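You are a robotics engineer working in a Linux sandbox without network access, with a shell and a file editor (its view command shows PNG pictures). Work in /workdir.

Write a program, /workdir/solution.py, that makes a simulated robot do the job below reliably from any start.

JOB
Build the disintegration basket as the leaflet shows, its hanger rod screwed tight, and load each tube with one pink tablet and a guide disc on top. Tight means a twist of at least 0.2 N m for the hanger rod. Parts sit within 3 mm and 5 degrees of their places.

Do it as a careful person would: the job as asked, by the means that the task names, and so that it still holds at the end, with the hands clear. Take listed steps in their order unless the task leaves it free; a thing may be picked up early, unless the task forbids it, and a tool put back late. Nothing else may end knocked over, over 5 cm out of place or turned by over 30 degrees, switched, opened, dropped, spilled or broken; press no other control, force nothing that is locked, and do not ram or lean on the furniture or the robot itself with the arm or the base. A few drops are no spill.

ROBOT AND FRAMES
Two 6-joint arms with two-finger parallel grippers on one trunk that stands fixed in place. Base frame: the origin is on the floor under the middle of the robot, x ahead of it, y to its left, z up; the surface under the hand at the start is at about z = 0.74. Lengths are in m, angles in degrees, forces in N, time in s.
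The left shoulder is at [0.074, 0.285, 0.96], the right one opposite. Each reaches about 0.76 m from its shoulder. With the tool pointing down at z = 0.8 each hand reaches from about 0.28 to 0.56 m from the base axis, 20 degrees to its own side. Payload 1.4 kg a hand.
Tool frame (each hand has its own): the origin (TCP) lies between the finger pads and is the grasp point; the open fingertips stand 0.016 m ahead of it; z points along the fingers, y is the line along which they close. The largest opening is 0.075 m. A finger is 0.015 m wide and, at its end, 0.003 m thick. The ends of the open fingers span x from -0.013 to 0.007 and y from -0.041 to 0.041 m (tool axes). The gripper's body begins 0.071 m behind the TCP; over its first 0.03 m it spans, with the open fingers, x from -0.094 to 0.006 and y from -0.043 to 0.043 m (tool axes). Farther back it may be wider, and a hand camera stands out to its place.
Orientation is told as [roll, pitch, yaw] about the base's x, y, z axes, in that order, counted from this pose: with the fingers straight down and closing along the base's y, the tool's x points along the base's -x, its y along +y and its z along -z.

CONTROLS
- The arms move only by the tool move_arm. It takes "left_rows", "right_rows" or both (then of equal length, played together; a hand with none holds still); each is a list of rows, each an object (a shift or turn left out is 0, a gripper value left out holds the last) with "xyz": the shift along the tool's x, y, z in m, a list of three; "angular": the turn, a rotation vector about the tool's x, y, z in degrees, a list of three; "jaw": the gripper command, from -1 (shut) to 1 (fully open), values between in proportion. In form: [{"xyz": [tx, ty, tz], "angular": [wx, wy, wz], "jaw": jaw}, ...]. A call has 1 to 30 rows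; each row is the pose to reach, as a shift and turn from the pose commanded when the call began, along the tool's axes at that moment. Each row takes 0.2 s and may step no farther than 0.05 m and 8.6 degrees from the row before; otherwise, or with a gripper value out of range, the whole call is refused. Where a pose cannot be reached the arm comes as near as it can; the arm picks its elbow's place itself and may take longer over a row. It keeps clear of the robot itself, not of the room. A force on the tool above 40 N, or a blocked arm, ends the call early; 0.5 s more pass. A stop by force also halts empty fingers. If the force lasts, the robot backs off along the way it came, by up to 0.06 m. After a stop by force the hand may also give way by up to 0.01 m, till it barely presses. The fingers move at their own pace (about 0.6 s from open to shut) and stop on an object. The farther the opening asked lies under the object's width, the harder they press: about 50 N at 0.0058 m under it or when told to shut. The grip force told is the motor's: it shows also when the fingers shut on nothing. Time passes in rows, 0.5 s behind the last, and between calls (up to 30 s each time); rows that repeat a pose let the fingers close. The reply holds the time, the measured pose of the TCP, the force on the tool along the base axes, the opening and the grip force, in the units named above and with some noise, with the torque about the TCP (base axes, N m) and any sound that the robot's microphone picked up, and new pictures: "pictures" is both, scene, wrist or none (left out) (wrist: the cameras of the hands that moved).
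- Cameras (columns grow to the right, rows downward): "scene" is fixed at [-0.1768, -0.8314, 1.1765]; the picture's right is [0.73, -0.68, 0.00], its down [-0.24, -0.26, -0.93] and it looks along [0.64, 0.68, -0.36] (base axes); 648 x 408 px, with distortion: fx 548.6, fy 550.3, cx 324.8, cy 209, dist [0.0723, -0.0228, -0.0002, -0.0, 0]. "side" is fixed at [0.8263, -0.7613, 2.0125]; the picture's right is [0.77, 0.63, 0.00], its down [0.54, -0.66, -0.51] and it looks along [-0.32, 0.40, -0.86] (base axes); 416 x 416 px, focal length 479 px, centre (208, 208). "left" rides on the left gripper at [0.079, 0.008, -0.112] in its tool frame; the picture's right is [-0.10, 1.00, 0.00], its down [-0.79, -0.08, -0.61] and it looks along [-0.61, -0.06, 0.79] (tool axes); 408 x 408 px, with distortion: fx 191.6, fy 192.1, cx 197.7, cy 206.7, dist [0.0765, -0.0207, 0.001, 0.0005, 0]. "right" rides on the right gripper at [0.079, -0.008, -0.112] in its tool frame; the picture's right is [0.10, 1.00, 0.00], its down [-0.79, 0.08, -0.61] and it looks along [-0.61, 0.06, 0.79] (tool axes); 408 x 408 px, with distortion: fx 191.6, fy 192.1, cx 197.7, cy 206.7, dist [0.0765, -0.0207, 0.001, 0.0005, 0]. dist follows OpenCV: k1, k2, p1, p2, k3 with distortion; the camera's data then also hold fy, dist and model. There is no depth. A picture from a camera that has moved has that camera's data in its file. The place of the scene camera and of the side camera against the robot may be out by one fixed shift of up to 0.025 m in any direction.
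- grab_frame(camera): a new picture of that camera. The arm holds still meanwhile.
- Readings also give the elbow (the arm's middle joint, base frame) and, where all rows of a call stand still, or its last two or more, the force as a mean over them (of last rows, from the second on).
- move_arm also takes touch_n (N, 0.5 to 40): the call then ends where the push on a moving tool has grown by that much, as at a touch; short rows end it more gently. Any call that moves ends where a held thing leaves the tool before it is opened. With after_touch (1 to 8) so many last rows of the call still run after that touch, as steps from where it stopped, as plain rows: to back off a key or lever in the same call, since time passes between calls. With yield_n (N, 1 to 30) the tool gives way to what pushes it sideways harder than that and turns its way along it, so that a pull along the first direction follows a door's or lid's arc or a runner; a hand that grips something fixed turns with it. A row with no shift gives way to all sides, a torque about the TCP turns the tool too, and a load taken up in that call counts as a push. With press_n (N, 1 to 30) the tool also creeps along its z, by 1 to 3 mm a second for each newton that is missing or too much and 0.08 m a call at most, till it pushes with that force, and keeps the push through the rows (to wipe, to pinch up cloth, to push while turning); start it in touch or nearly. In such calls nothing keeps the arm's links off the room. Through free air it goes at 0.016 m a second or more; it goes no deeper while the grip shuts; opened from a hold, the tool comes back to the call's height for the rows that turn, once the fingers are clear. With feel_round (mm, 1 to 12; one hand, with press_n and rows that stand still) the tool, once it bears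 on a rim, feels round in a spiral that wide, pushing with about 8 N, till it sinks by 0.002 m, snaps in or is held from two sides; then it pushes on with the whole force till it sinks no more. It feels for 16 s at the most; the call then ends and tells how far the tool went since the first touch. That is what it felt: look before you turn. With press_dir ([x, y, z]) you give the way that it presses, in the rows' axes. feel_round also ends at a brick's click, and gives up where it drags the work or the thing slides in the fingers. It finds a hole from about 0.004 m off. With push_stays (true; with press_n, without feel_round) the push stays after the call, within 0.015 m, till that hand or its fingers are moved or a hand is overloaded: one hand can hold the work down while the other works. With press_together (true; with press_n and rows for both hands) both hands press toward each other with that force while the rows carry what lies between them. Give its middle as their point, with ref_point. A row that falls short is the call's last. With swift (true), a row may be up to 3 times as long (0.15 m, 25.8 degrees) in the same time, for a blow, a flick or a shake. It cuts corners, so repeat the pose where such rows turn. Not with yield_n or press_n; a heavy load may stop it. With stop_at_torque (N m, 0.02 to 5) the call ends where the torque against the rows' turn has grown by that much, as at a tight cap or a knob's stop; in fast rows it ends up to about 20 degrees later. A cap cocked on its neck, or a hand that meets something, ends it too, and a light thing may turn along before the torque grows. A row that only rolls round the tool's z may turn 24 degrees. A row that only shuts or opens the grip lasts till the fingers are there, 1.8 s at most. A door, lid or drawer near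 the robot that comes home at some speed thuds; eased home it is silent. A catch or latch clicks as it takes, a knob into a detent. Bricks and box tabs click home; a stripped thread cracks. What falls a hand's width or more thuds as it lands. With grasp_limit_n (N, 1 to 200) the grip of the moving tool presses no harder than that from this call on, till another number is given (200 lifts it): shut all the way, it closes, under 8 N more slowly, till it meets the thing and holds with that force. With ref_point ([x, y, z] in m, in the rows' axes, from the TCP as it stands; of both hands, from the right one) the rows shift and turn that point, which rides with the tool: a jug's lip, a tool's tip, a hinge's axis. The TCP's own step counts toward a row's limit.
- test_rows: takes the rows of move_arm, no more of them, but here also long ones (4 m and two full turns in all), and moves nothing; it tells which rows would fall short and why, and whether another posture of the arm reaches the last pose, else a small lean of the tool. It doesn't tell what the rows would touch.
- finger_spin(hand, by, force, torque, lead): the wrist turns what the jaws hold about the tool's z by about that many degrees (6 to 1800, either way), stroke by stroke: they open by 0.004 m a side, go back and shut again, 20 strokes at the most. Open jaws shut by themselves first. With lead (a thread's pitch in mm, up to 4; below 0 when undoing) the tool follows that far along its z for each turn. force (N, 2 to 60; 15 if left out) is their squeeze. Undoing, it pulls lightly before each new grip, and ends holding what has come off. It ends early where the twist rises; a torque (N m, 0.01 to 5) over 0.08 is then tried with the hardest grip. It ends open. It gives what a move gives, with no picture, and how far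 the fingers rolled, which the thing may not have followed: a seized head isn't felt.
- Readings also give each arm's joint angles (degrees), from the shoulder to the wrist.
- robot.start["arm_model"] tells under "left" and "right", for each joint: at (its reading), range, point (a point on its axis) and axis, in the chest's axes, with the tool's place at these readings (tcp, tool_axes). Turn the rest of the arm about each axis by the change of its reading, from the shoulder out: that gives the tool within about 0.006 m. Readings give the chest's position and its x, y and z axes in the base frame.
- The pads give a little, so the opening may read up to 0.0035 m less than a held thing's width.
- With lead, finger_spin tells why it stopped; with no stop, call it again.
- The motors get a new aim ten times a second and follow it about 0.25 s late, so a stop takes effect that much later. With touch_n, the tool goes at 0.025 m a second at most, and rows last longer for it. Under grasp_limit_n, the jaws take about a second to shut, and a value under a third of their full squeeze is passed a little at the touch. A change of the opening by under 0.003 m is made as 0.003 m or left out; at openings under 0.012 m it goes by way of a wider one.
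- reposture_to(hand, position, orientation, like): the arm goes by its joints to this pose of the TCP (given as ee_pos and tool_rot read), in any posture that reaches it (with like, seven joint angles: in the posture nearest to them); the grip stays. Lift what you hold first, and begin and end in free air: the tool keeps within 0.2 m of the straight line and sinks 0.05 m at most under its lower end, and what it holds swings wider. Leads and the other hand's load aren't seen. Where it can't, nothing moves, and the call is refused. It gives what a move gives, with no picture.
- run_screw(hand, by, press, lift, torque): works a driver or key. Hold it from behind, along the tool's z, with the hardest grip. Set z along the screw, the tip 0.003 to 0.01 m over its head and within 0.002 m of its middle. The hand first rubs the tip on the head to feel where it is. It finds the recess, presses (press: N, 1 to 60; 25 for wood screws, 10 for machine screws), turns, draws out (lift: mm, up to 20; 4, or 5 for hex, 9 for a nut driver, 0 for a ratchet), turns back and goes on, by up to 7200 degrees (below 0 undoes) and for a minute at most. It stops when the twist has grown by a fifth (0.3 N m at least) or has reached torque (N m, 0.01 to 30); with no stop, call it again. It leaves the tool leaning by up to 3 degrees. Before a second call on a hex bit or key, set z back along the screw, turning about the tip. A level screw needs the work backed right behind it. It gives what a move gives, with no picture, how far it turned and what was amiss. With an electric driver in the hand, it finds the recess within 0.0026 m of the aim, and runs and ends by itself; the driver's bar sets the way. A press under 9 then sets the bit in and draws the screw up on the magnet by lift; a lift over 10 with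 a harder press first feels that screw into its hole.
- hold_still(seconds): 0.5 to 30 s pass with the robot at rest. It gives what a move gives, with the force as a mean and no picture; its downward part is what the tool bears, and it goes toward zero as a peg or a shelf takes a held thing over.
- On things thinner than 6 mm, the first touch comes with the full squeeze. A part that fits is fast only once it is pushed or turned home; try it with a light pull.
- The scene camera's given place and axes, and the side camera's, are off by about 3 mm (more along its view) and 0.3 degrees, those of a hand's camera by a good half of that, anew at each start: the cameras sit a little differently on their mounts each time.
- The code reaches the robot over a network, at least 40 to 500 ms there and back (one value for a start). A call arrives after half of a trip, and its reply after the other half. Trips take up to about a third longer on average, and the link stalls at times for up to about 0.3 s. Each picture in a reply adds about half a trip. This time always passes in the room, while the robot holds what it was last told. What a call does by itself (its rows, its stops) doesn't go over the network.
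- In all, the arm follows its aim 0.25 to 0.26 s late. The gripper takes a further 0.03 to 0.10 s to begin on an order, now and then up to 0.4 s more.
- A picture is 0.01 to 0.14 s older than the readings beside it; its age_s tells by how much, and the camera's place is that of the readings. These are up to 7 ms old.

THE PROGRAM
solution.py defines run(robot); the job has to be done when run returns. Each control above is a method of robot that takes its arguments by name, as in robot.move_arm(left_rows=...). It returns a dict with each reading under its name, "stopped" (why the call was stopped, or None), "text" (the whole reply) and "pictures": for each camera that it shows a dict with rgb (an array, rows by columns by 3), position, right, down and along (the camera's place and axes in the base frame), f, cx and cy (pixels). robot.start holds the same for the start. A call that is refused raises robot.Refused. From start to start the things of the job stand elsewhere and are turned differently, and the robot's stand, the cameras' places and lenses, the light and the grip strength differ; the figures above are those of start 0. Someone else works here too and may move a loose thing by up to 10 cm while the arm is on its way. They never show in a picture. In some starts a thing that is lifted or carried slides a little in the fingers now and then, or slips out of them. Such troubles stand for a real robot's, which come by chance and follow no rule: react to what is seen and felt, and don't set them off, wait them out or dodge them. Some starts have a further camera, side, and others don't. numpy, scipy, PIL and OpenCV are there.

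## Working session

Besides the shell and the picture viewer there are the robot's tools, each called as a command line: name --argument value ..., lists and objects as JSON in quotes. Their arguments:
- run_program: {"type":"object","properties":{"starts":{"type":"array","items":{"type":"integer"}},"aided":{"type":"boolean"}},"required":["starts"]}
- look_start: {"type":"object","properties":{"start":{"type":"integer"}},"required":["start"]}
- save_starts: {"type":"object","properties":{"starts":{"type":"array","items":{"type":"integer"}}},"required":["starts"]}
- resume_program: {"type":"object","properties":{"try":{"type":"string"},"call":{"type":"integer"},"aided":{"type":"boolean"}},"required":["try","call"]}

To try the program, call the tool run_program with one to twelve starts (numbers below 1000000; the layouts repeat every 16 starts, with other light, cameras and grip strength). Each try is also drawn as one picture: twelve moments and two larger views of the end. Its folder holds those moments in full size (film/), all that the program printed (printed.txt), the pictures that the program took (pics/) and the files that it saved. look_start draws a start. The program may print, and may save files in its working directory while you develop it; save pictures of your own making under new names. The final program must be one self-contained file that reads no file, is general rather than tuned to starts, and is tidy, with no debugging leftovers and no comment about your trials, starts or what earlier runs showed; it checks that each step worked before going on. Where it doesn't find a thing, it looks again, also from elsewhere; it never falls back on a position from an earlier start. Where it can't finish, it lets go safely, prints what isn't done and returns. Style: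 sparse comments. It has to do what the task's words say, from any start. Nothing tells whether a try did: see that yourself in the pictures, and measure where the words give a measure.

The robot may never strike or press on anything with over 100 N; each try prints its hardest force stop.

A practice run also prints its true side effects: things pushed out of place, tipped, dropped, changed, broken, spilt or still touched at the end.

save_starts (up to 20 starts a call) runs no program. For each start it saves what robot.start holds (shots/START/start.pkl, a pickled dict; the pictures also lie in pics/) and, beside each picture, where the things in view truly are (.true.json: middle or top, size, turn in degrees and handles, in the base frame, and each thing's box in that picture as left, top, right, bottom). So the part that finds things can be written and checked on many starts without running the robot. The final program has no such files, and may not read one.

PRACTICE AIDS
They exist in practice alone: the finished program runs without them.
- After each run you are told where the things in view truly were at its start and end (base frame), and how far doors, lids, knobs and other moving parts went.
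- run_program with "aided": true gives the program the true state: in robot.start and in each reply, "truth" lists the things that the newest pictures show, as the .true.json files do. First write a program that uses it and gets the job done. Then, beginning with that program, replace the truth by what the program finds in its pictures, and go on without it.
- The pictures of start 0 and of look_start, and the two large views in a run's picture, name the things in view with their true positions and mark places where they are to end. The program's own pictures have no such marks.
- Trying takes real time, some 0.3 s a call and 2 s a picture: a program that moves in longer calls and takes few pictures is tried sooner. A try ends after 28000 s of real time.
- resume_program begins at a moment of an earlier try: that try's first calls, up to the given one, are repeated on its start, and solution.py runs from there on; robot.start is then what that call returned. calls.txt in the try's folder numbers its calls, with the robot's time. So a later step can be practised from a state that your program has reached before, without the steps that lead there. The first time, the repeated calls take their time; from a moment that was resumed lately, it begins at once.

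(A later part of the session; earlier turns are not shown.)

```bash
cd /workdir && cat src/p3_arm.py src/p4_calib.py
```

```text
# ---------------------------------------------------------------- moving

RUN_UP = np.array([0.8, 0, 0, 0, 0.8, 0.8]) * DEG
SWING_PLAY = 0.3 * DEG
STIFFNESS = np.array([80, 80, 80, 40, 10, 10])
LEVERS = np.array([0.5, 0.55, 0.4, 0.25, 0.2, 0.05])
MOST_LEAD = np.repeat([16 * MM, 4 * DEG], 3)


def straight(start, end, step):
    """Poses along a straight line, without its start."""
    move = untwist(inv(start) @ end)
    count = int(max(norm(move[:3]) / step, norm(move[3:]) / (170 * DEG * step))) + 1
    return start @ twist(move * np.linspace(0, 1, count + 1)[1:, None])


def eased(joints, paces):
    """Rows along a path of joint angles, none longer than the pace at its place; the arm swings if that changes fast."""
    gone = np.r_[0, np.cumsum(norm(np.diff(joints, axis=0) * LEVERS))]
    paces = (paces + 0.4 * abs(gone[:, None] - gone)).min(1)
    time = np.r_[0, np.cumsum(2 * np.diff(gone) / (paces[1:] + paces[:-1]))]
    ticks = np.linspace(0, time[-1], int(time[-1]) + 2)[1:]
    return np.transpose([np.interp(ticks, time, angles) for angles in joints.T])


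class Arm:
    """An arm whose true joint angles are its readings plus offsets that the camera finds."""

    def __init__(self, robot, side):
        self.robot, self.side = robot, side
        self.outward = 1 if side == 'left' else -1
        self.told_root = np.array(robot.start['chest position']) + [0.06, 0.3 * self.outward, 0]
        self.root, self.offset, self.mount = at(self.told_root), np.zeros(6), CAMERA_MOUNT[side]
        self.reading, self.slack = np.zeros(6), 0.
        self.take(robot.start)
        self.aim, self.lead, self.aim_in_doubt = self.reading, np.zeros(6), False
        self.hold, self.held = None, None
        self.bench_colour = np.ones(3, np.float32)

    def take(self, reply):
        self.reply = reply
        roll, pitch, yaw = np.array(reply[self.side + '_tool_rot']) * DEG
        read = at(reply[self.side + '_ee_pos'] - self.told_root) @ rot(Z, yaw) @ rot(Y, pitch) @ rot(X, roll) @ DOWN
        before, self.reading = self.reading, inverse(read)
        if np.isnan(self.reading).any():
            self.reading[1:4] = np.array(reply[self.side + '_joint angles'])[[1, 3, 4]] * DEG
        self.slack = np.clip(self.slack + self.reading[0] - before[0], 0, SWING_PLAY)
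        self.opening = reply[self.side + '_width']

    def to_true(self, reading):
        return reading + self.offset + sag(reading)

    def to_reading(self, q):
        return q - self.offset - sag(q - self.offset)

    @property
    def joints(self):
        return self.to_true(self.reading) - [self.slack, 0, 0, 0, 0, 0]

    @property
    def tool(self):
        return self.pose(self.joints)

    @property
    def lowest(self):
        """The height of the fingertips."""
        return carry(self.tool, hand_balls(self.opening)[:2 * len(FINGER), :3])[:, 2].min()

    def pose(self, q):
        return self.root @ forward(q)

    def solve(self, T, margin=3 * DEG, stretch=0.):
        """True joint angles for tool poses, NaN where out of reach."""
        q = inverse(inv(self.root) @ T, stretch)
        read = self.to_reading(q)
        fine = ((read > JOINT_LOW + margin) & (read < JOINT_HIGH - margin)).all(-1) & (read[..., 2] > ELBOW_BEND + margin)
        return np.where(fine[..., None], q, np.nan)

    def reaches(self, T, margin=3 * DEG):
        return ~np.isnan(self.solve(T, margin)[..., 0])

    def station(self, swing, radius, height, lean):
        """The joint angles that hold the hand at this radius from the arm's root, swung inward by so many degrees."""
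        foot = at(self.root[:3, 3] * [1, 1, 0]) @ rot(Z, -self.outward * swing * DEG)
        return self.solve(foot @ shift(radius, 0, height) @ facing(0, lean * DEG))

    def play(self, aims, opening=None, pace=0.04, look=False, **options):
        """Runs through joint aims, at least one row each. A stop is left in self.stopped."""
        path = [self.aim]
        for q in aims:
            fine = forward(np.linspace(path[-1], q, 13))
            steps = untwist(inv(fine[:-1]) @ fine[1:])
            length = max(12 * norm(steps[:, :3]).max(), 12 * norm(steps[:, 3:]).max() / (190 * DEG), norm((q - path[-1]) * LEVERS) / 2)
            count = int(length / pace) + 1
            path += list(np.linspace(path[-1], q, count + 1)[1:])
        jaw = {} if opening is None else {'jaw': float(np.clip(2 * opening / MAX_OPENING - 1, -1, 1))}
        for first in range(1, len(path), 20):
            part = np.array(path[first:first + 20])
            moves = untwist(inv(forward(self.aim)) @ forward(part))
            rows = [{'xyz': m[:3].tolist(), 'angular': (m[3:] / DEG).tolist(), **jaw} for m in moves]
            if look and first + 20 >= len(path):
                options['pictures'] = 'wrist'
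            self.take(self.robot.move_arm(**{self.side + '_rows': rows}, **options))
            self.stopped = self.reply['stopped'] or next((key for key in self.reply if 'out of reach' in key), None)
            self.aim = self.reading if self.stopped else part[-1]
            if self.stopped:
                self.aim_in_doubt = True
                break

    def look(self):
        pictures = self.reply.get('pictures') or {}
        if self.side not in pictures:
            pictures = self.robot.grab_frame(camera=self.side)['pictures']
        return View(self, pictures[self.side])

    def travel(self, waypoints, **options):
        """Goes through true joint angles. The joints that bear no weight end from one side, so that their play lies alike."""
        *aims, goal = self.to_reading(np.array(waypoints))
        ending = [goal + RUN_UP] * 2 + [goal + RUN_UP / 2, goal, goal]
        self.play(aims + ending, **options)
        miss = untwist(inv(forward(goal)) @ forward(self.reading))
        if (norm(miss[:3]) > 12 * MM or norm(miss[3:]) > 2.5 * DEG) and not self.stopped:
            if self.aim_in_doubt:
                self.aim = self.reading
            self.play(ending, **options)
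        self.aim_in_doubt = bool(self.stopped)
        self.slack = 0.
        self.take_lead()

    def take_lead(self):
        """Aims ahead from now on by what the hand now falls short."""
        self.lead = -self.miss(self.pose(self.to_true(self.aim)))
        self.lead[3:] *= norm(self.lead[3:]) > 0.7 * DEG

    @property
    def load(self):
        """Balls round what the hand holds, in the tool's frame."""
        return np.pad(carry(self.hold, self.held.kind.balls[:, :3]), ((0, 0), (0, 1))) if self.held else np.zeros((0, 4))

    def foot(self, tool):
        """The foot of what the hand holds, or else the TCP, for a tool pose."""
        return (tool @ self.hold @ shift(z=self.held.kind.bottom) if self.held else tool)[..., :3, 3]

    def miss(self, tool):
        """How far the foot is shifted, and the hand turned, from where this tool pose has them."""
        return np.r_[self.foot(self.tool) - self.foot(tool), untwist(self.tool @ inv(tool))[3:]]

    def glide(self, tools, pace=0.012, **options):
        """Goes straight through near poses, aiming ahead by what friction and load held back in the last free moves."""
        feet = self.foot(tools)
        ends = [self.pose(self.to_true(self.aim)), *(at(feet) @ twist(self.lead) @ at(-feet) @ tools)]
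        line = np.vstack([straight(a, b, 0.85 * pace) for a, b in zip(ends, ends[1:])])
        path = self.to_reading(self.solve(line, -2 * DEG, 15 * MM))
        if np.isnan(path).any():
            raise Setback('out of reach')
        self.play([*path, path[-1]], pace=pace, **options)
        print('   glide', self.miss(tools[-1]) / ([MM] * 3 + [DEG] * 3), 'lead', self.lead / ([MM] * 3 + [DEG] * 3), round(self.slack / DEG, 2), self.reply[self.side + '_wrist_force'], self.stopped or '')  #D

    def push(self, *tools):
        """A short move that may be in touch with something."""
        self.glide(np.array(tools))
        self.check()

    def check(self):
        if self.stopped:
            raise Setback(f'the {self.side} arm was stopped: {self.stopped}')

    def creep(self, *tools):
        """A short move through free air, which teaches how far to aim ahead."""
        self.push(*tools)
        miss = self.miss(tools[-1])
        swing = np.cross([0, 0, 1], self.tool[:3, 3] - self.root[:3, 3])
        aside = miss[:3] @ unit(swing)
        play = (SWING_PLAY * (aside < 0) - self.slack) * (abs(aside) > 0.4 * MM)
        step = np.r_[play * swing - miss[:3], -miss[3:] * (norm(miss[3:]) > 0.7 * DEG)]
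        self.lead = np.clip(self.lead + 0.75 * step, -MOST_LEAD, MOST_LEAD)

    def settle(self, tool, within=0.6 * MM, tries=8, height_within=2 * MM):
        """Comes down to a pose again and again until it is met; friction then acts as in the descent that follows."""
        for _ in range(tries):
            miss = self.miss(tool)
            if norm(miss[:2]) < within and abs(miss[2]) < height_within:
                return
            self.creep(*shift(z=np.array([11, 7, 4, 2, 0.8, 0]) * MM) @ tool)

    def relax(self, tool):
        """Takes back an aim far under the hand, which would let it slip down at the next jolt."""
        if self.lead[2] < -2.5 * MM:
            self.lead[2] = -2 * MM
            self.push(tool)

    def pressing(self, depth):
        """The shift of the aim that makes the soft joints press straight down."""
        q = self.joints
        motion = (self.foot(self.pose(q + 1e-5 * np.eye(6))) - self.foot(self.pose(q))) * 1e5
        give = motion.T @ (motion[:, 2] / STIFFNESS)
        return at(-depth * give / give[2])

    def sink(self, tool, depths, most):
        """Goes down under a pose by steps, until it is held up by more than most; it then presses and does not slide."""
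        held_up = 0.
        for step, depth in zip(np.diff(depths, prepend=0), depths):
            held_up = (held_up + min(step, 3 * MM)) * (held_up > 1.2 * MM)
            self.push(self.pressing(held_up) @ shift(z=held_up - depth) @ tool)
            held_up = self.miss(tool)[2] + depth
            if held_up > most:
                break

    def stir(self, tool, radii):
        """Circles round a pose, an eighth of a turn for each radius, and ends in the middle."""
        self.push(*[rot(Z, k * 45 * DEG) @ shift(radius) @ rot(Z, -k * 45 * DEG) @ tool for k, radius in enumerate(radii)], tool)

    def descend(self, tool, heights):
        for height in heights:
            self.creep(shift(z=height) @ tool)

    def rise(self, height):
        self.push(shift(z=height + 4 * MM) @ self.tool)

    def jaws(self, opening, rows=3, **options):
        self.play([self.aim] * rows, opening, **options)


# ---------------------------------------------------------------- the stand and the arms' calibration

def match_plate(image, cell, hole_radius, scale=1.):
    """Best match of a white plate with six holes in a plan view: score, row, column and turn."""
    half = int(0.058 * scale / cell)
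    x, y = np.mgrid[-half:half + 1, -half:half + 1] * cell / scale
    best = (-1, 0, 0, 0)
    for turn in np.arange(-30, 30, 6) * DEG:
        template = np.hypot(x, y) < PLATE_R
        for hole in carry(rot(Z, turn), HOLES):
            template &= np.hypot(x - hole[0], y - hole[1]) > hole_radius
        scores = cv2.matchTemplate(image, template.astype(np.float32), cv2.TM_CCOEFF_NORMED)
        _, score, _, (column, row) = cv2.minMaxLoc(scores)
        best = max(best, (score, row + half, column + half, turn))
    return best


def spot_base(view):
    """Finds the lower plate on its teal stand in a picture whose pose may be several degrees out."""
    teal = is_teal(view.rgb) & (view.open_sky > 0)
    count, _, stats, centres = cv2.connectedComponentsWithStats(teal.astype(np.uint8))
    if count < 2 or stats[1:, 4].max() < 200:
        return None
    middle = view.at_height(centres[1 + stats[1:, 4].argmax()], PLATE_Z - 0.01)
    steps = np.arange(-0.12, 0.12, 0.002)
    image = view.plan(view.rgb[..., 0], middle[0] + steps, middle[1] + steps, PLATE_Z)[0]
    (score, row, column, turn), scale = max((match_plate(image, 0.002, 13.5 * MM, s), s) for s in (0.84, 0.92, 1, 1.09, 1.19))
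    if score < 0.55:
        return None
    place = view.eye + ([middle[0] + steps[row], middle[1] + steps[column], PLATE_Z] - view.eye) / scale
    rough = Fit([view], base_shape, at(place) @ rot(Z, turn), slack(20, 20, 5, 5), (4, 3, 2))
    fits = [Fit([view], base_shape, rough.pose @ rot(Z, k * 60 * DEG), slack(20, 20, 8, 8), (2, 1.5)) for k in (-1, 0, 1)]
    best = max(fits, key=lambda fit: fit.count)
    return best if best.quality > 0.6 and best.count > 110 else None


def spot_fingertip(views):
    """Where the end of the shut fingers lies, as seen from the camera that took these pictures."""
    guess = inv(CAMERA_MOUNT[views[0].arm.side]) @ at(FINGERTIP)
    views = [copy.copy(view) for view in views]
    for view in views:
        view.pose, view.eye, view.open_sky = np.eye(4), np.zeros(3), np.ones_like(view.open_sky)
    fits = [Fit(views, fingertip_shape, guess @ shift(0, y * MM, z * MM), [0, 2 * MM, 3 * MM, 0, 0, 0])
            for y in (-2, 0, 2) for z in (-3, 0, 3)]
    return max(fits, key=lambda fit: fit.count).place


class Calibration:
    """The errors of both arms and the pose of the base, from sightings of the base and of the fingertips."""

    # per arm: pose of the root, joint offsets, pose of the camera on its mount
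    PRIOR = np.r_[slack(8, 3, 0.5, 0.01), np.array([0.6, 0.5, 0.5, 2.5, 1.5, 3]) * DEG, slack(1.5, 1.5, 0.2, 0.2)]
    WOBBLE = np.diag(slack(0.3, 0.3, 0.08, 0.08)) ** 2

    def __init__(self, arms, fingertips):
        self.arms, self.sightings = arms, []
        self.toward_tips = unit(np.array(fingertips))
        self.x = None

    @staticmethod
    def base_pose(x):
        return shift(x[0], x[1], PLATE_Z) @ rot(Z, x[2])

    @property
    def base(self):
        return self.base_pose(self.x)

    def add(self, view, fit):
        turn = bearing(fit.pose[:3, 0])
        if self.x is None:
            self.x = np.r_[fit.place[:2], wrap(turn, np.pi), np.zeros(36)]
        seen, spread = inv(view.pose) @ fit.pose, fit.spread
        if abs(wrap(turn - self.x[2])) > np.pi / 2:
            half_turn = np.array([-1, -1, 1] * 2)
            seen, spread = seen @ rot(Z, np.pi), spread * np.outer(half_turn, half_turn)
        self.sightings.append((self.arms.index(view.arm), view.reading, seen, inv(np.linalg.cholesky(spread + self.WOBBLE))))

    def errors(self, x):
        e = x[3:].reshape(2, 18) * self.PRIOR
        roots = at([arm.told_root for arm in self.arms]) @ twist(e[:, :6])
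        return roots, e[:, 6:12], np.array([CAMERA_MOUNT[arm.side] for arm in self.arms]) @ twist(e[:, 12:])

    def solve(self):
        which, readings, seen, whiten = map(np.array, zip(*self.sightings))

        def misses(x):
            roots, offsets, mounts = self.errors(x)
            cameras = roots[which] @ forward(readings + sag(readings) + offsets[which]) @ mounts[which]
            miss = np.einsum('nij,nj->ni', whiten, untwist(inv(cameras @ seen) @ self.base_pose(x)))
            tips = (unit(carry(inv(mounts), FINGERTIP[None])[:, 0]) - self.toward_tips) / (0.08 * DEG)
            return np.r_[(miss / (1 + (norm(miss)[:, None] / 5) ** 2) ** 0.3).ravel(), tips.ravel(), x[3:]]

        result = least_squares(misses, self.x, x_scale=[0.005, 0.005, 0.01] + [1] * 36, max_nfev=60)
        self.x, self.misses = result.x, result.fun[:6 * len(which)].reshape(-1, 6)
        for arm, *errors in zip(self.arms, *self.errors(self.x)):
            arm.root, arm.offset, arm.mount = errors
```

```bash
cd /workdir && cat src/p5_find.py src/p6_plan.py
```

```text
# ---------------------------------------------------------------- finding things

def balance_colours(views, base):
    """Takes the colour of the bench round the stand as each camera's grey."""
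    u, v = grid(np.arange(-0.1, 0.12, 0.01), np.arange(-0.4, 0.4, 0.01))
    points = carry(base, np.c_[u, v, 0 * u + TABLE - PLATE_Z])
    for arm in {view.arm for view in views}:
        own = [view for view in views if view.arm is arm]
        colours = np.vstack([sample(view.rgb, view.pixel(points))[view.shows(points)] for view in own])
        dull = np.ptp(colours, axis=1) < 0.35 * colours.max(1)
        arm.bench_colour = np.median(colours[dull], 0)
    for view in views:
        for channel in ('colour', 'grey', 'green', 'pink'):
            vars(view).pop(channel, None)


def ring_of(inner, outer, cell):
    half = int(outer / cell)
    radius = np.hypot(*np.mgrid[-half:half + 1, -half:half + 1]) * cell
    return ((radius >= inner) & (radius <= outer)).astype(np.float32)


class Plan:
    """Plan views of a part of the bench, fused from several pictures."""

    CELL = 2 * MM

    def __init__(self, views, frame, near, far, half_width):
        self.views, self.frame = views, frame @ shift(near, -half_width, -frame[2, 3])
        self.shape = int((far - near) / self.CELL), int(2 * half_width / self.CELL)
        self.middle = frame[:3, 3]

    def point(self, row, column, z):
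        return (self.frame @ shift(row * self.CELL, column * self.CELL, z))[..., :3, 3]

    def cell(self, points):
        return carry(inv(self.frame), np.atleast_2d(points))[..., :2] / self.CELL

    def fuse(self, channel, z):
        """The median of the pictures at a height, of a channel or a function of the view; NaN where none shows it."""
        points = carry(self.frame, np.dstack([*np.indices(self.shape) * self.CELL, np.full(self.shape, z)]))
        stack = np.empty((len(self.views), *self.shape), np.float32)
        for layer, view in zip(stack, self.views):
            uv = view.pixel(points)
            shown = (sample(view.open_sky, uv, cv2.INTER_NEAREST) > 0) & (norm(points - view.eye) < 0.66)
            layer[:] = np.where(shown, sample(channel(view) if callable(channel) else getattr(view, channel), uv), np.nan)
        stack.sort(0)
        count = (~np.isnan(stack)).sum(0, keepdims=True)
        return sum(np.take_along_axis(stack, k, 0)[0] for k in (np.maximum(count - 1, 0) // 2, count // 2)) / 2

    def peaks(self, score, least, apart):
        score = np.nan_to_num(score, nan=-9)
        rows, columns = np.nonzero((score == ndimage.maximum_filter(score, int(2 * apart / self.CELL) + 1)) & (score > least))
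        return sorted(zip(score[rows, columns], rows, columns), reverse=True)

    def rectangles(self, image, length, width, turns, most=1, band=0.012):
        """Poses on the bench where a rectangle stands out most above its border."""
        half = int((np.hypot(length, width) / 2 + band) / self.CELL)
        u, v = np.mgrid[-half:half + 1, -half:half + 1] * self.CELL
        scores = []
        for turn in turns:
            along, across = u * np.cos(turn) + v * np.sin(turn), v * np.cos(turn) - u * np.sin(turn)
            out = np.maximum(abs(along) - length / 2, abs(across) - width / 2)
            inside, border = (out < 0) & (out > -2 * band), (out > 0) & (out < band)
            scores.append(cv2.filter2D(image, -1, np.float32(inside / inside.sum() - border / border.sum())))
        scores = np.array(scores)
        return [at(self.point(row, column, TABLE)) @ rot(Z, bearing(self.frame[:3, 0]) + turns[scores[:, row, column].argmax()])
                for _, row, column in self.peaks(scores.max(0), 0.03, 0.03)[:most]]

    def patches(self, mask, least):
        """Rectangles (pose, length, width) round the parts of a mask that are wider than least, the largest first."""
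        mask = cv2.morphologyEx(mask.astype(np.uint8), cv2.MORPH_OPEN, ring_of(0, least / 2, self.CELL).astype(np.uint8))
        contours = cv2.findContours(mask, cv2.RETR_EXTERNAL, cv2.CHAIN_APPROX_NONE)[0]
        for contour in sorted(contours, key=cv2.contourArea, reverse=True):
            (row, column), size, turn = cv2.minAreaRect(contour[..., ::-1].copy())
            yield (at(self.point(row, column, TABLE)) @ rot(Z, bearing(self.frame[:3, 0]) + turn * DEG),
                   *(np.array(size) + 1) * self.CELL)

    def mean_over(self, image, inner, outer):
        """The mean over a ring round each cell."""
        ring = ring_of(inner, outer, self.CELL)
        return cv2.filter2D(image, -1, ring / ring.sum())


def lying(place, direction):
    return at(place) @ rot(Z, direction) @ rot(Y, np.pi / 2)


def best_views(views, place, most=6):
    return sorted((view for view in views if view.shows(place)[0]), key=lambda view: norm(view.eye - place))[:most]


def find_tubes(plan):
    layers = [np.nan_to_num(plan.fuse('green', TABLE + z)) for z in (0.013, 0.04, 0.066)]
    tints = [plan.mean_over(layer, 0, 9 * MM) for layer in layers]
    rims = []
    for z in (0, 0.008):
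        top = np.nan_to_num(plan.fuse('grey', TABLE + TUBE_LEN + z), nan=1)
        rims.append(plan.mean_over(top, 10.5 * MM, 13.5 * MM) - np.maximum(plan.mean_over(top, 5 * MM, 8 * MM), plan.mean_over(top, 16 * MM, 19 * MM)))
    peaks = plan.peaks(np.min(tints, 0), 0.016, 0.015)[:20] + plan.peaks(np.max(rims, 0) * (np.median(tints, 0) > 0.012), 0.04, 0.015)[:12]
    guesses = [(at(plan.point(row, column, TABLE + TUBE_LEN / 2 + 2 * MM)), slack(15, 4, 0.5, 0.01)) for _, row, column in peaks]
    low = plan.mean_over(layers[0], 0, 7 * MM)
    turns = np.arange(0, 180, 10) * DEG

    def moved(along, across, turn):
        row, column = carry(rot(Z, turn), np.array([[along, across, 0]]))[0, :2] / plan.CELL
        return cv2.warpAffine(low, np.array([[1, 0, -column], [0, 1, -row]]), low.shape[::-1])

    flat = np.array([np.minimum.reduce([moved(along, 0, turn) for along in (-0.029, -0.01, 0.01, 0.029)])
                     - sum(np.maximum(moved(0, across, turn), 0) for across in (-0.024, 0.024)) / 2 for turn in turns])
    for _, row, column in plan.peaks(flat.max(0), 0.018, 0.02)[:12]:
        direction = bearing(plan.frame[:3, 0]) + turns[flat[:, row, column].argmax()]
        guesses.append((lying(plan.point(row, column, TABLE + TUBE_R), direction), np.array([2, 10, 10, 140, 30, 0.1]) * MM))
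    return [Fit(best_views(plan.views, guess[:3, 3]), tube_shape, guess, room, (6, 4, 3, 2, 1.5))
            for guess, room in guesses if best_views(plan.views, guess[:3, 3])]


def find_tablets(plan, floor=TABLE):
    pink = np.fmax.reduce([plan.fuse('pink', floor + z) for z in (0.004, 0.011, 0.018)])
    pink = np.nan_to_num(pink)
    score = plan.mean_over(pink, 0, 4 * MM) - plan.mean_over(np.maximum(pink, 0), 14 * MM, 18 * MM)
    fits = []
    for _, row, column in plan.peaks(score, 0.1, 0.008)[:20]:
        place = plan.point(row, column, floor + 0.006)
        if best_views(plan.views, place):
            fits.append(Fit(best_views(plan.views, place), tablet_shape, at(place), slack(10, 6, 1, 0.01), (5, 3, 2, 1.5)))
    return fits


def find_discs(plan):
    fits = []
    for z in (TABLE + 0.0235, TABLE + DISC_THICK):
        grey = np.nan_to_num(plan.fuse('grey', z), nan=1)
        brightest = cv2.dilate(plan.mean_over(grey, 0, 3 * MM), ring_of(20 * MM, 23 * MM, plan.CELL).astype(np.uint8))
        for _, row, column in plan.peaks(plan.mean_over(grey, 0, 9 * MM) - brightest, 0.15, 0.012)[:14]:
            place = plan.point(row, column, z - DISC_THICK / 2)
            if best_views(plan.views, place):
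                fits.append(Fit(best_views(plan.views, place), disc_shape, at(place), slack(6, 1.5, 0.5, 0.01), (3, 2, 1.5)))
    return fits


def find_lid(plan):
    fits = []
    grey = np.nan_to_num(plan.fuse('grey', TABLE + LID_THICK), nan=1)
    places = plan.point(*np.indices(plan.shape), TABLE)
    grey[norm((places - plan.middle)[..., :2]) < 0.065] = 0.7
    for _ in range(3):
        _, row, column, turn = match_plate(grey, plan.CELL, 11 * MM)
        guess = at(plan.point(row, column, TABLE + LID_THICK)) @ rot(Z, bearing(plan.frame[:3, 0]) + turn)
        grey[norm((places - guess[:3, 3])[..., :2]) < PLATE_R] = 0.7
        if best_views(plan.views, guess[:3, 3]):
            fits.append(Fit(best_views(plan.views, guess[:3, 3]), lid_shape, guess, slack(6, 2, 1, 6)))
    return fits


def find_disc_rack(plan, discs):
    """The dark rack under the row of discs."""
    dark = -np.clip(np.nan_to_num(plan.fuse('grey', TABLE + 0.004), nan=1), 0.5, 1.05)
    guesses = plan.rectangles(dark, *DISC_RACK[:2], np.arange(0, 180, 3) * DEG, 3)
    if len(discs) > 1:
        a, b = max(itertools.combinations(discs, 2), key=lambda pair: norm(pair[0] - pair[1]))
        guesses += [at([*(a + b)[:2] / 2, TABLE]) @ rot(Z, bearing(a - b)) @ shift(y=side * RAIL_OFFSET) for side in (-1, 1)]
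    fits = [Fit(best_views(plan.views, guess[:3, 3]), box_shape(DISC_RACK), guess @ shift(z=DISC_RACK[2] / 2), slack(4, 1, 0.1, 3), (3, 2, 1.5))
            for guess in guesses if best_views(plan.views, guess[:3, 3])]
    best = max(fits, key=lambda fit: fit.quality + 0.1 * sum(norm(disc - fit.place) < 0.13 for disc in discs), default=None)
    return best and at([*best.place[:2], TABLE]) @ rot(Z, bearing(best.pose[:3, 0]))


def find_leaflet_foot(plan):
    """The middle of the leaflet's lower edge, with x pointing behind it."""
    grey = np.clip(np.nan_to_num(plan.fuse('grey', TABLE + 0.003), nan=1), 0.9, 1.5)
    grey[:int(plan.cell(plan.middle)[0, 0] + 0.06 / plan.CELL)] = 1
    u, v = np.mgrid[-110:111, -110:111] * plan.CELL
    best = (0, 0, 0, 0)
    for turn in np.arange(-30, 30.1, 1.5) * DEG:
        behind, along = u * np.cos(turn) + v * np.sin(turn), v * np.cos(turn) - u * np.sin(turn)
        step = np.sign(behind) * (abs(behind) < 0.012) * (abs(along) < 0.21)
        _, score, _, (column, row) = cv2.minMaxLoc(cv2.filter2D(grey, -1, np.float32(step / abs(step).sum())))
        best = max(best, (score, row, column, turn))
    return at(plan.point(best[1], best[2], TABLE)) @ rot(Z, bearing(plan.frame[:3, 0]) + best[3]) if best[0] > 0.06 else None


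def find_holder(plan):
    top = np.nan_to_num(plan.fuse('grey', TABLE + HOLDER[2]), nan=1)
    foot = np.nan_to_num(plan.fuse('grey', TABLE + 0.004), nan=1)
    grey = np.clip(np.maximum(top, foot), 0.5, 1.1)
    block = plan.mean_over(grey, 0.05, 0.065) - plan.mean_over(grey, 0, 0.026)
    hole = np.minimum(plan.mean_over(top, 0.011, 0.02), 0.85) - plan.mean_over(top, 0, 0.005)
    away = norm((plan.point(*np.indices(plan.shape), TABLE) - plan.middle)[..., :2])
    fits = []
    for _, row, column in plan.peaks((np.minimum(hole, 0.4 * block) + 0.2 * hole) * (away > 0.1) * (away < 0.45), 0.02, 0.015)[:16]:
        guess = at(plan.point(row, column, TABLE + HOLDER[2] / 2))
        views = best_views(plan.views, guess[:3, 3], 5)
        fits += [Fit(views, box_shape(HOLDER), guess @ rot(Z, turn), slack(4, 1, 0.1, 10), (3, 2, 1.5))
                 for turn in np.arange(0, 90, 15) * DEG if views]
    return fits


# ---------------------------------------------------------------- what stands on the bench

class Solid:
    """A box about its middle, or a cylinder along its z. One that does not bear only marks room to keep out of."""

    def __init__(self, pose, size, is_round=False, bears=True):
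        self.pose, self.half, self.is_round, self.bears = pose, np.array(size) / 2, is_round, bears

    def distance(self, points):
        local = abs((points - self.pose[:3, 3]) @ self.pose[:3, :3])
        x, y, z = local[..., 0] - self.half[0], local[..., 1] - self.half[1], local[..., 2] - self.half[2]
        if self.is_round:
            x, y = np.hypot(local[..., 0], local[..., 1]) - self.half[0], -1.
        outside = np.sqrt(np.maximum(x, 0) ** 2 + np.maximum(y, 0) ** 2 + np.maximum(z, 0) ** 2)
        return outside + np.minimum(np.maximum(np.maximum(x, y), z), 0)


def block(foot, length, width, height, bears=True):
    return Solid(foot @ shift(z=height / 2), (length, width, height), bears=bears)


def post(foot, radius, height):
    return Solid(foot @ shift(z=height / 2), (2 * radius, 2 * radius, height), True)


def clearance(solids, tools, balls, far=0.03):
    """For each tool pose, the smallest gap (up to far) between balls that ride on it and the bench or the solids."""
    points = carry(tools, balls[:, :3])
    gap = np.minimum((points[..., 2] - balls[:, 3]).min(-1) - TABLE, far)
    for group in np.array_split(np.argsort(balls[:, 2]), min(4, len(balls))):
        middle = balls[group, :3].mean(0)
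        bound = (norm(balls[group, :3] - middle) + balls[group, 3]).max()
        middles = carry(tools, middle[None])[..., 0, :]
        for solid in solids:
            near = solid.distance(middles) < bound + gap
            if near.any():
                gap[near] = np.minimum(gap[near], (solid.distance(points[near][:, group]) - balls[group, 3]).min(-1))
    return gap


def sight_room(solids, place, toward):
    """How widely the line of sight that leaves a place in some direction passes the solids."""
    line = place + unit(toward)[..., None, :] * np.arange(0.025, 0.09, 0.008)[:, None]
    return np.minimum.reduce([solid.distance(line).min(-1) for solid in solids])


def grip(lean, height, ahead=0., deep=9 * MM):
    """The tool in a thing's frame: the point (ahead, deep) of the fingers lies on the thing's axis at this height."""
    return shift(z=height) @ facing(0, lean * DEG) @ shift(-ahead, 0, -deep)


def tip_grip(lean, lowest):
    """A grip with the lowest corner of the fingers at a given height, and near the thing's axis."""
    beside = min(1.4 / np.tan(2 * max(lean, 1) * DEG), 7) * MM
    return shift(-beside, 0, lowest) @ grip(lean, 0, 7 * MM, 15 * MM)


class Kind:
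    """A kind of part: its cylinders (radius, bottom, top), how it looks, and the grips that suit it, each with a cost.
    The jaws close on it to shut at the least, so that a tablet on its edge is not crushed."""

    def __init__(self, name, parts, width, shape, grips, spins=24, reversible=True, lift=0.035, squeeze=25, shut=0.,
                 depth_slack=0.15 * MM, turn_slack=DEG):
        self.name, self.parts, self.width, self.shape = name, parts, width, shape
        self.lift, self.squeeze, self.shut = lift, squeeze, shut
        self.depth_slack, self.turn_slack = depth_slack, turn_slack
        self.apart = 0.05 if not reversible else 0.85 * width
        self.bottom, self.top = min(low for _, low, _ in parts), max(high for _, _, high in parts)
        self.grips, self.grip_costs = map(np.array, zip(*grips))
        self.turns = rot(Z, np.arange(spins) * 2 * np.pi / spins)
        if reversible:
            self.turns = np.vstack([self.turns, rot(X, np.pi) @ self.turns])
        rings = [circle((0, 0, z), radius, 8 + 10 * (radius > 0.02), np.zeros(3))[0] for radius, low, high in parts
                 for z in np.linspace(low, high, int((high - low) / 0.02) + 2)]
        self.balls = np.pad(np.vstack(rings), ((0, 0), (0, 1)))

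    def solids(self, pose):
        return [post(pose @ shift(z=low), radius, high - low) for radius, low, high in self.parts]


LEANS = range(0, 61, 5)
TUBE = Kind('tube', [(TUBE_R, -TUBE_LEN / 2, TUBE_LEN / 2)], 2 * TUBE_R, tube_shape,
            [(grip(lean, TUBE_LEN / 2 - depth * MM), cost) for lean in range(-70, 76, 5)
             for depth, cost in ((2, 1.5), (12, 0), (26, 0.3)) if lean > 0 or lean % 10 == 0]
            + [(grip(lean, TUBE_LEN / 2 - 2 * MM, ahead * MM, 12 * MM), 4) for lean, ahead in ((74, 0), (78, 3))],
            spins=36, turn_slack=3 * DEG)
LID = Kind('top plate', [(PLATE_R, -LID_THICK, 0), (HUB_R, 0, HUB_HEIGHT)], 2 * HUB_R, lid_shape,
           [(rot(Z, spin * DEG) @ tip_grip(lean, 2.5 * MM), 0) for lean in LEANS for spin in range(0, 60, 10)],
           spins=6, reversible=False, depth_slack=MM, turn_slack=3 * DEG)
ROD = Kind('rod', [(ROD_R, -ROD_LEN, KNOB_HEIGHT + BUTTON_HEIGHT), (KNOB_R, 0, KNOB_HEIGHT)], 2 * KNOB_R, rod_shape,
           [(grip(lean, 9 * MM), 0) for lean in LEANS], spins=36, reversible=False, lift=0.05, squeeze=50, turn_slack=0.5 * DEG)
TABLET = Kind('tablet', [(TABLET_R, -TABLET_THICK / 2, TABLET_THICK / 2)], 2 * TABLET_R, tablet_shape,
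              [(tip_grip(lean, -1.7 * MM), 0) for lean in LEANS], spins=36, squeeze=20, shut=7.5 * MM)
DISC = Kind('disc', [(DISC_R, -DISC_THICK / 2, DISC_THICK / 2)], 2 * DISC_R, disc_shape,
            [(tip_grip(lean, 0.5 * MM), lean / 12) for lean in np.arange(0, 63, 2.5)], spins=72, squeeze=40, depth_slack=1.5 * MM)


class Thing:
    def __init__(self, kind, pose, merit=1.):
        self.kind, self.pose, self.merit = kind, pose, merit
        self.in_lee = None  # whether the basket, once it stands, puts it out of easy reach

    @property
    def place(self):
        return self.pose[:3, 3]

    @property
    def solids(self):
        return self.kind.solids(self.pose)


def furniture(plan, base, things):
    """The stand, the racks, the leaflet and other blocks on the bench."""
    foot = base @ shift(z=TABLE - PLATE_Z)
    solids = [block(foot, 0.14, 0.14, 0.012), block(foot, 0.112, 0.112, 0.019), post(foot, PLATE_R, PLATE_Z - TABLE),
              post(base, 0.004, 0.016)]
    for pose, length, width in itertools.islice(plan.patches(plan.fuse(lambda view: np.float32(is_blue(view.colour)), TABLE + 0.008) > 0.5, 0.04), 1):
        solids += [block(pose, length, width, 0.008), block(pose, length - 0.045, width - 0.045, 0.015, False)]
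    discs = [thing.place for thing in things if thing.kind is DISC]
    rack = find_disc_rack(plan, discs)
    if rack is not None:
        rail = RAIL_OFFSET * np.sign(sum(np.sign((disc - rack[:3, 3]) @ rack[:3, 1]) for disc in discs) + 0.5)
        solids += [block(rack, *DISC_RACK), block(rack @ shift(y=rail), DISC_RACK[0], 0.017, 0.014),
                   block(rack @ shift(y=-rail), DISC_RACK[0], 0.012, 0.014)]
    leaflet = find_leaflet_foot(plan)
    if leaflet is not None:
        solids.append(block(leaflet @ rot(Y, 28 * DEG) @ shift(0.1, 0, -0.01), 0.2, 0.45, 0.32, False))
    places = plan.point(*np.indices(plan.shape), TABLE)
    dark = cv2.morphologyEx(np.uint8(plan.fuse('grey', TABLE + 0.004) < 0.76), cv2.MORPH_CLOSE, np.ones((7, 7))) > 0
    dark &= (np.minimum.reduce([solid.distance(places) for solid in solids]) > 0.03) & (abs(carry(inv(foot), places)[..., 0]) < 0.19)
    blocks = [block(pose, length, width, 0.1, False) for pose, length, width in plan.patches(dark, 0.04) if max(length, width) > 0.11]
    solids += [solid for solid in blocks if all(solid.distance(thing.place) > 0 for thing in things)]
    return solids


# ---------------------------------------------------------------- planning

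BODY = [block(shift(-0.02), 0.32, 0.44, 1.4), block(shift(), 0.325, 0.87, 0.92),
        *(post(shift(0.06, y), 0.075, 1.01) for y in (-0.3, 0.3))]
FOREARM_BALLS = np.array([[0, 0, -z, 0.04] for z in (0, 0.05, 0.1)])


def stretch_cost(q):
    """High where the elbow is nearly straight, and the arm follows its aim badly."""
    return (20 * DEG / (q[..., 2] - ELBOW_BEND)) ** 1.5


class Goal:
    """Where a thing is to be taken or let go; the hand comes straight down to it from rise above.
    After failures, other postures are preferred."""

    def __init__(self, kind, pose, solids, rise, gape, sight_cost=0, failures=0):
        self.kind, self.pose, self.solids, self.rise, self.gape = kind, pose, solids, rise, gape
        self.sight_cost = sight_cost
        self.whim, self.taste = min(2 * failures, 4), np.random.default_rng(failures).normal(0, 1.5, 6)
        self.tables = {}

    def judge(self, arm, tools):
        """The cost of each tool pose: infinite where it is out of reach or something is in the way."""
        costs = np.full(len(tools), np.inf)
        q, q_above = arm.solve(tools), arm.solve(shift(z=self.rise) @ tools)
        which = np.flatnonzero(~np.isnan(q + q_above).any(-1))
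        hand = hand_balls(self.kind.width + self.gape)
        solids = self.solids + BODY
        which = which[clearance(solids + self.kind.solids(self.pose), tools[which], hand, 0.001) > 0.5 * MM]
        shut = hand_balls(max(self.kind.width + min(self.gape, -1.5 * MM), 0))
        which = which[clearance(self.solids, tools[which], shut, 0.001) > 0.5 * MM]
        hand = np.vstack([hand, shut[shut[:, 0] == FINGERTIP[0]]])
        lifts = shift(z=np.r_[0.006, np.arange(0.025, self.rise + 0.015, 0.025)])
        gap = clearance(solids, lifts[:, None] @ tools[which], hand, 0.012).min(0)
        body_gap = clearance(solids, lifts[:, None] @ tools[which], PALM, 0.025).min(0)
        body_gap = np.minimum(body_gap, clearance(self.solids, arm.root @ link_frames(q[which])[1], FOREARM_BALLS))
        q, stretch = q[which], np.maximum(stretch_cost(q), stretch_cost(q_above))[which]
        eye = (tools[which] @ arm.mount)[:, :3, 3] - self.pose[:3, 3]
        cost = (0.008 / np.maximum(gap, 1e-4) + 0.02 / np.maximum(body_gap, 1e-4) + stretch
                + (abs(q[:, 4:]) / [1.3, 1.7]).sum(1) ** 2 + 2 * np.maximum(0.5 - unit(eye)[:, 2], 0) / 0.3)
        cost += self.sight_cost * np.clip(1.5 - 2.5 * sight_room(solids, self.pose[:3, 3], eye) / self.kind.width, 0, 1)
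        cost += self.whim * np.cos(q @ self.taste) ** 2
        costs[which] = np.where((gap > 1 * MM) & (body_gap > 4 * MM), cost, np.inf)
        return costs

    def options(self, arm, grips):
        """For each grip, the lowest cost and the tool pose that has it."""
        tools = self.pose @ self.kind.turns[None] @ grips[:, None]
        costs = self.judge(arm, tools.reshape(-1, 4, 4)).reshape(tools.shape[:2])
        return costs.min(1), tools[np.arange(len(grips)), costs.argmin(1)]

    def table(self, arm):
        if arm not in self.tables:
            self.tables[arm] = self.options(arm, self.kind.grips)
        return self.tables[arm]


def best_leg(arms, start, end):
    """The best way to carry a thing from one goal to another in one grip."""
    legs = []
    for arm in arms:
        (there, picks), (back, places) = start.table(arm), end.table(arm)
        costs = there + back + start.kind.grip_costs
        k = costs.argmin()
        legs.append(SimpleNamespace(cost=costs[k], arm=arm, pick=picks[k], place=places[k], end=end))
    return min(legs, key=lambda leg: leg.cost)


def first_leg(arms, start, end, rests):
    """The first leg of the cheapest journey, which may set the thing down once or twice to take it anew."""
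    best = best_leg(arms, start, end)
    cost, stop_cost = best.cost, 6
    if cost > 14:
        firsts = [leg for leg in (best_leg(arms, start, rest) for rest in rests) if leg.cost < np.inf]
        lasts = [(best_leg(arms, rest, end).cost, rest) for rest in rests]
        for leg in firsts:
            onward = min(last + (0 if rest is leg.end else stop_cost + best_leg(arms, leg.end, rest).cost)
                         for last, rest in lasts)
            if leg.cost + stop_cost + onward < cost:
                best, cost = leg, leg.cost + stop_cost + onward
    return best if cost < np.inf else None


def odd_leg(arms, start, rests, random):
    """The best leg to a rest among many grips that lie a little beside the usual ones, if there is any."""
    beside = random.uniform([-3 * MM, 0, -4.5 * MM, 0, -3 * DEG, 0], [3 * MM, 0, 0, 0, 3 * DEG, 0], (2500, 6))
    grips = rot(Z, random.uniform(0, 10 * DEG, len(beside))) @ random.choice(start.kind.grips, len(beside)) @ twist(beside)
    legs = []
    for arm in arms:
        there, picks = start.options(arm, grips)
        there += norm(beside[:, :3]) / MM
        best = np.argsort(there)[:20]
        for rest in rests:
            back, places = rest.options(arm, grips[best])
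            legs += [SimpleNamespace(cost=there[k] + cost, arm=arm, pick=picks[k], place=place, end=rest)
                     for k, cost, place in zip(best, back, places) if there[k] + cost < np.inf]
    return min(legs, key=lambda leg: leg.cost, default=None)


def free_spots(arms, solids, base, count=4):
    """Open places on the bench in easy reach of an arm."""
    u, v = grid(np.arange(-0.18, 0.1, 0.015), np.arange(-0.45, 0.45, 0.015))
    places = carry(base, np.c_[u, v, 0 * u + TABLE - PLATE_Z])
    room = np.minimum.reduce([solid.distance(places) for solid in solids + BODY])
    reach = np.array([norm((places - arm.root[:3, 3])[:, :2]) for arm in arms])
    merit = np.minimum(room, 0.08) - 0.4 * np.maximum(abs(reach - 0.38).min(0) - 0.05, 0) - 0.03 * reach.max(0)
    spots = []
    for k in np.argsort(-merit):
        if len(spots) < count and room[k] > 0.03 and all(norm(places[k] - spot) > 0.09 for spot in spots):
            spots.append(places[k])
    return spots


def rests_for(kind, spots, solids):
    """Ways to set a thing down for a new grip."""
    height = -kind.bottom
    poses = [at(spot) @ shift(z=height + drop) for spot in spots for drop in ((0, 0.009) if height < 0.006 else (0,))]
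    if kind is TUBE:
        poses += [lying(spot + [0, 0, TUBE_R], turn * DEG) for spot in spots for turn in range(0, 180, 30)]
    return [Goal(kind, pose, solids, kind.lift, 0.01) for pose in poses
            if min(solid.distance(carry(pose, kind.balls[:, :3])).min() for solid in solids) > 0.012]
```

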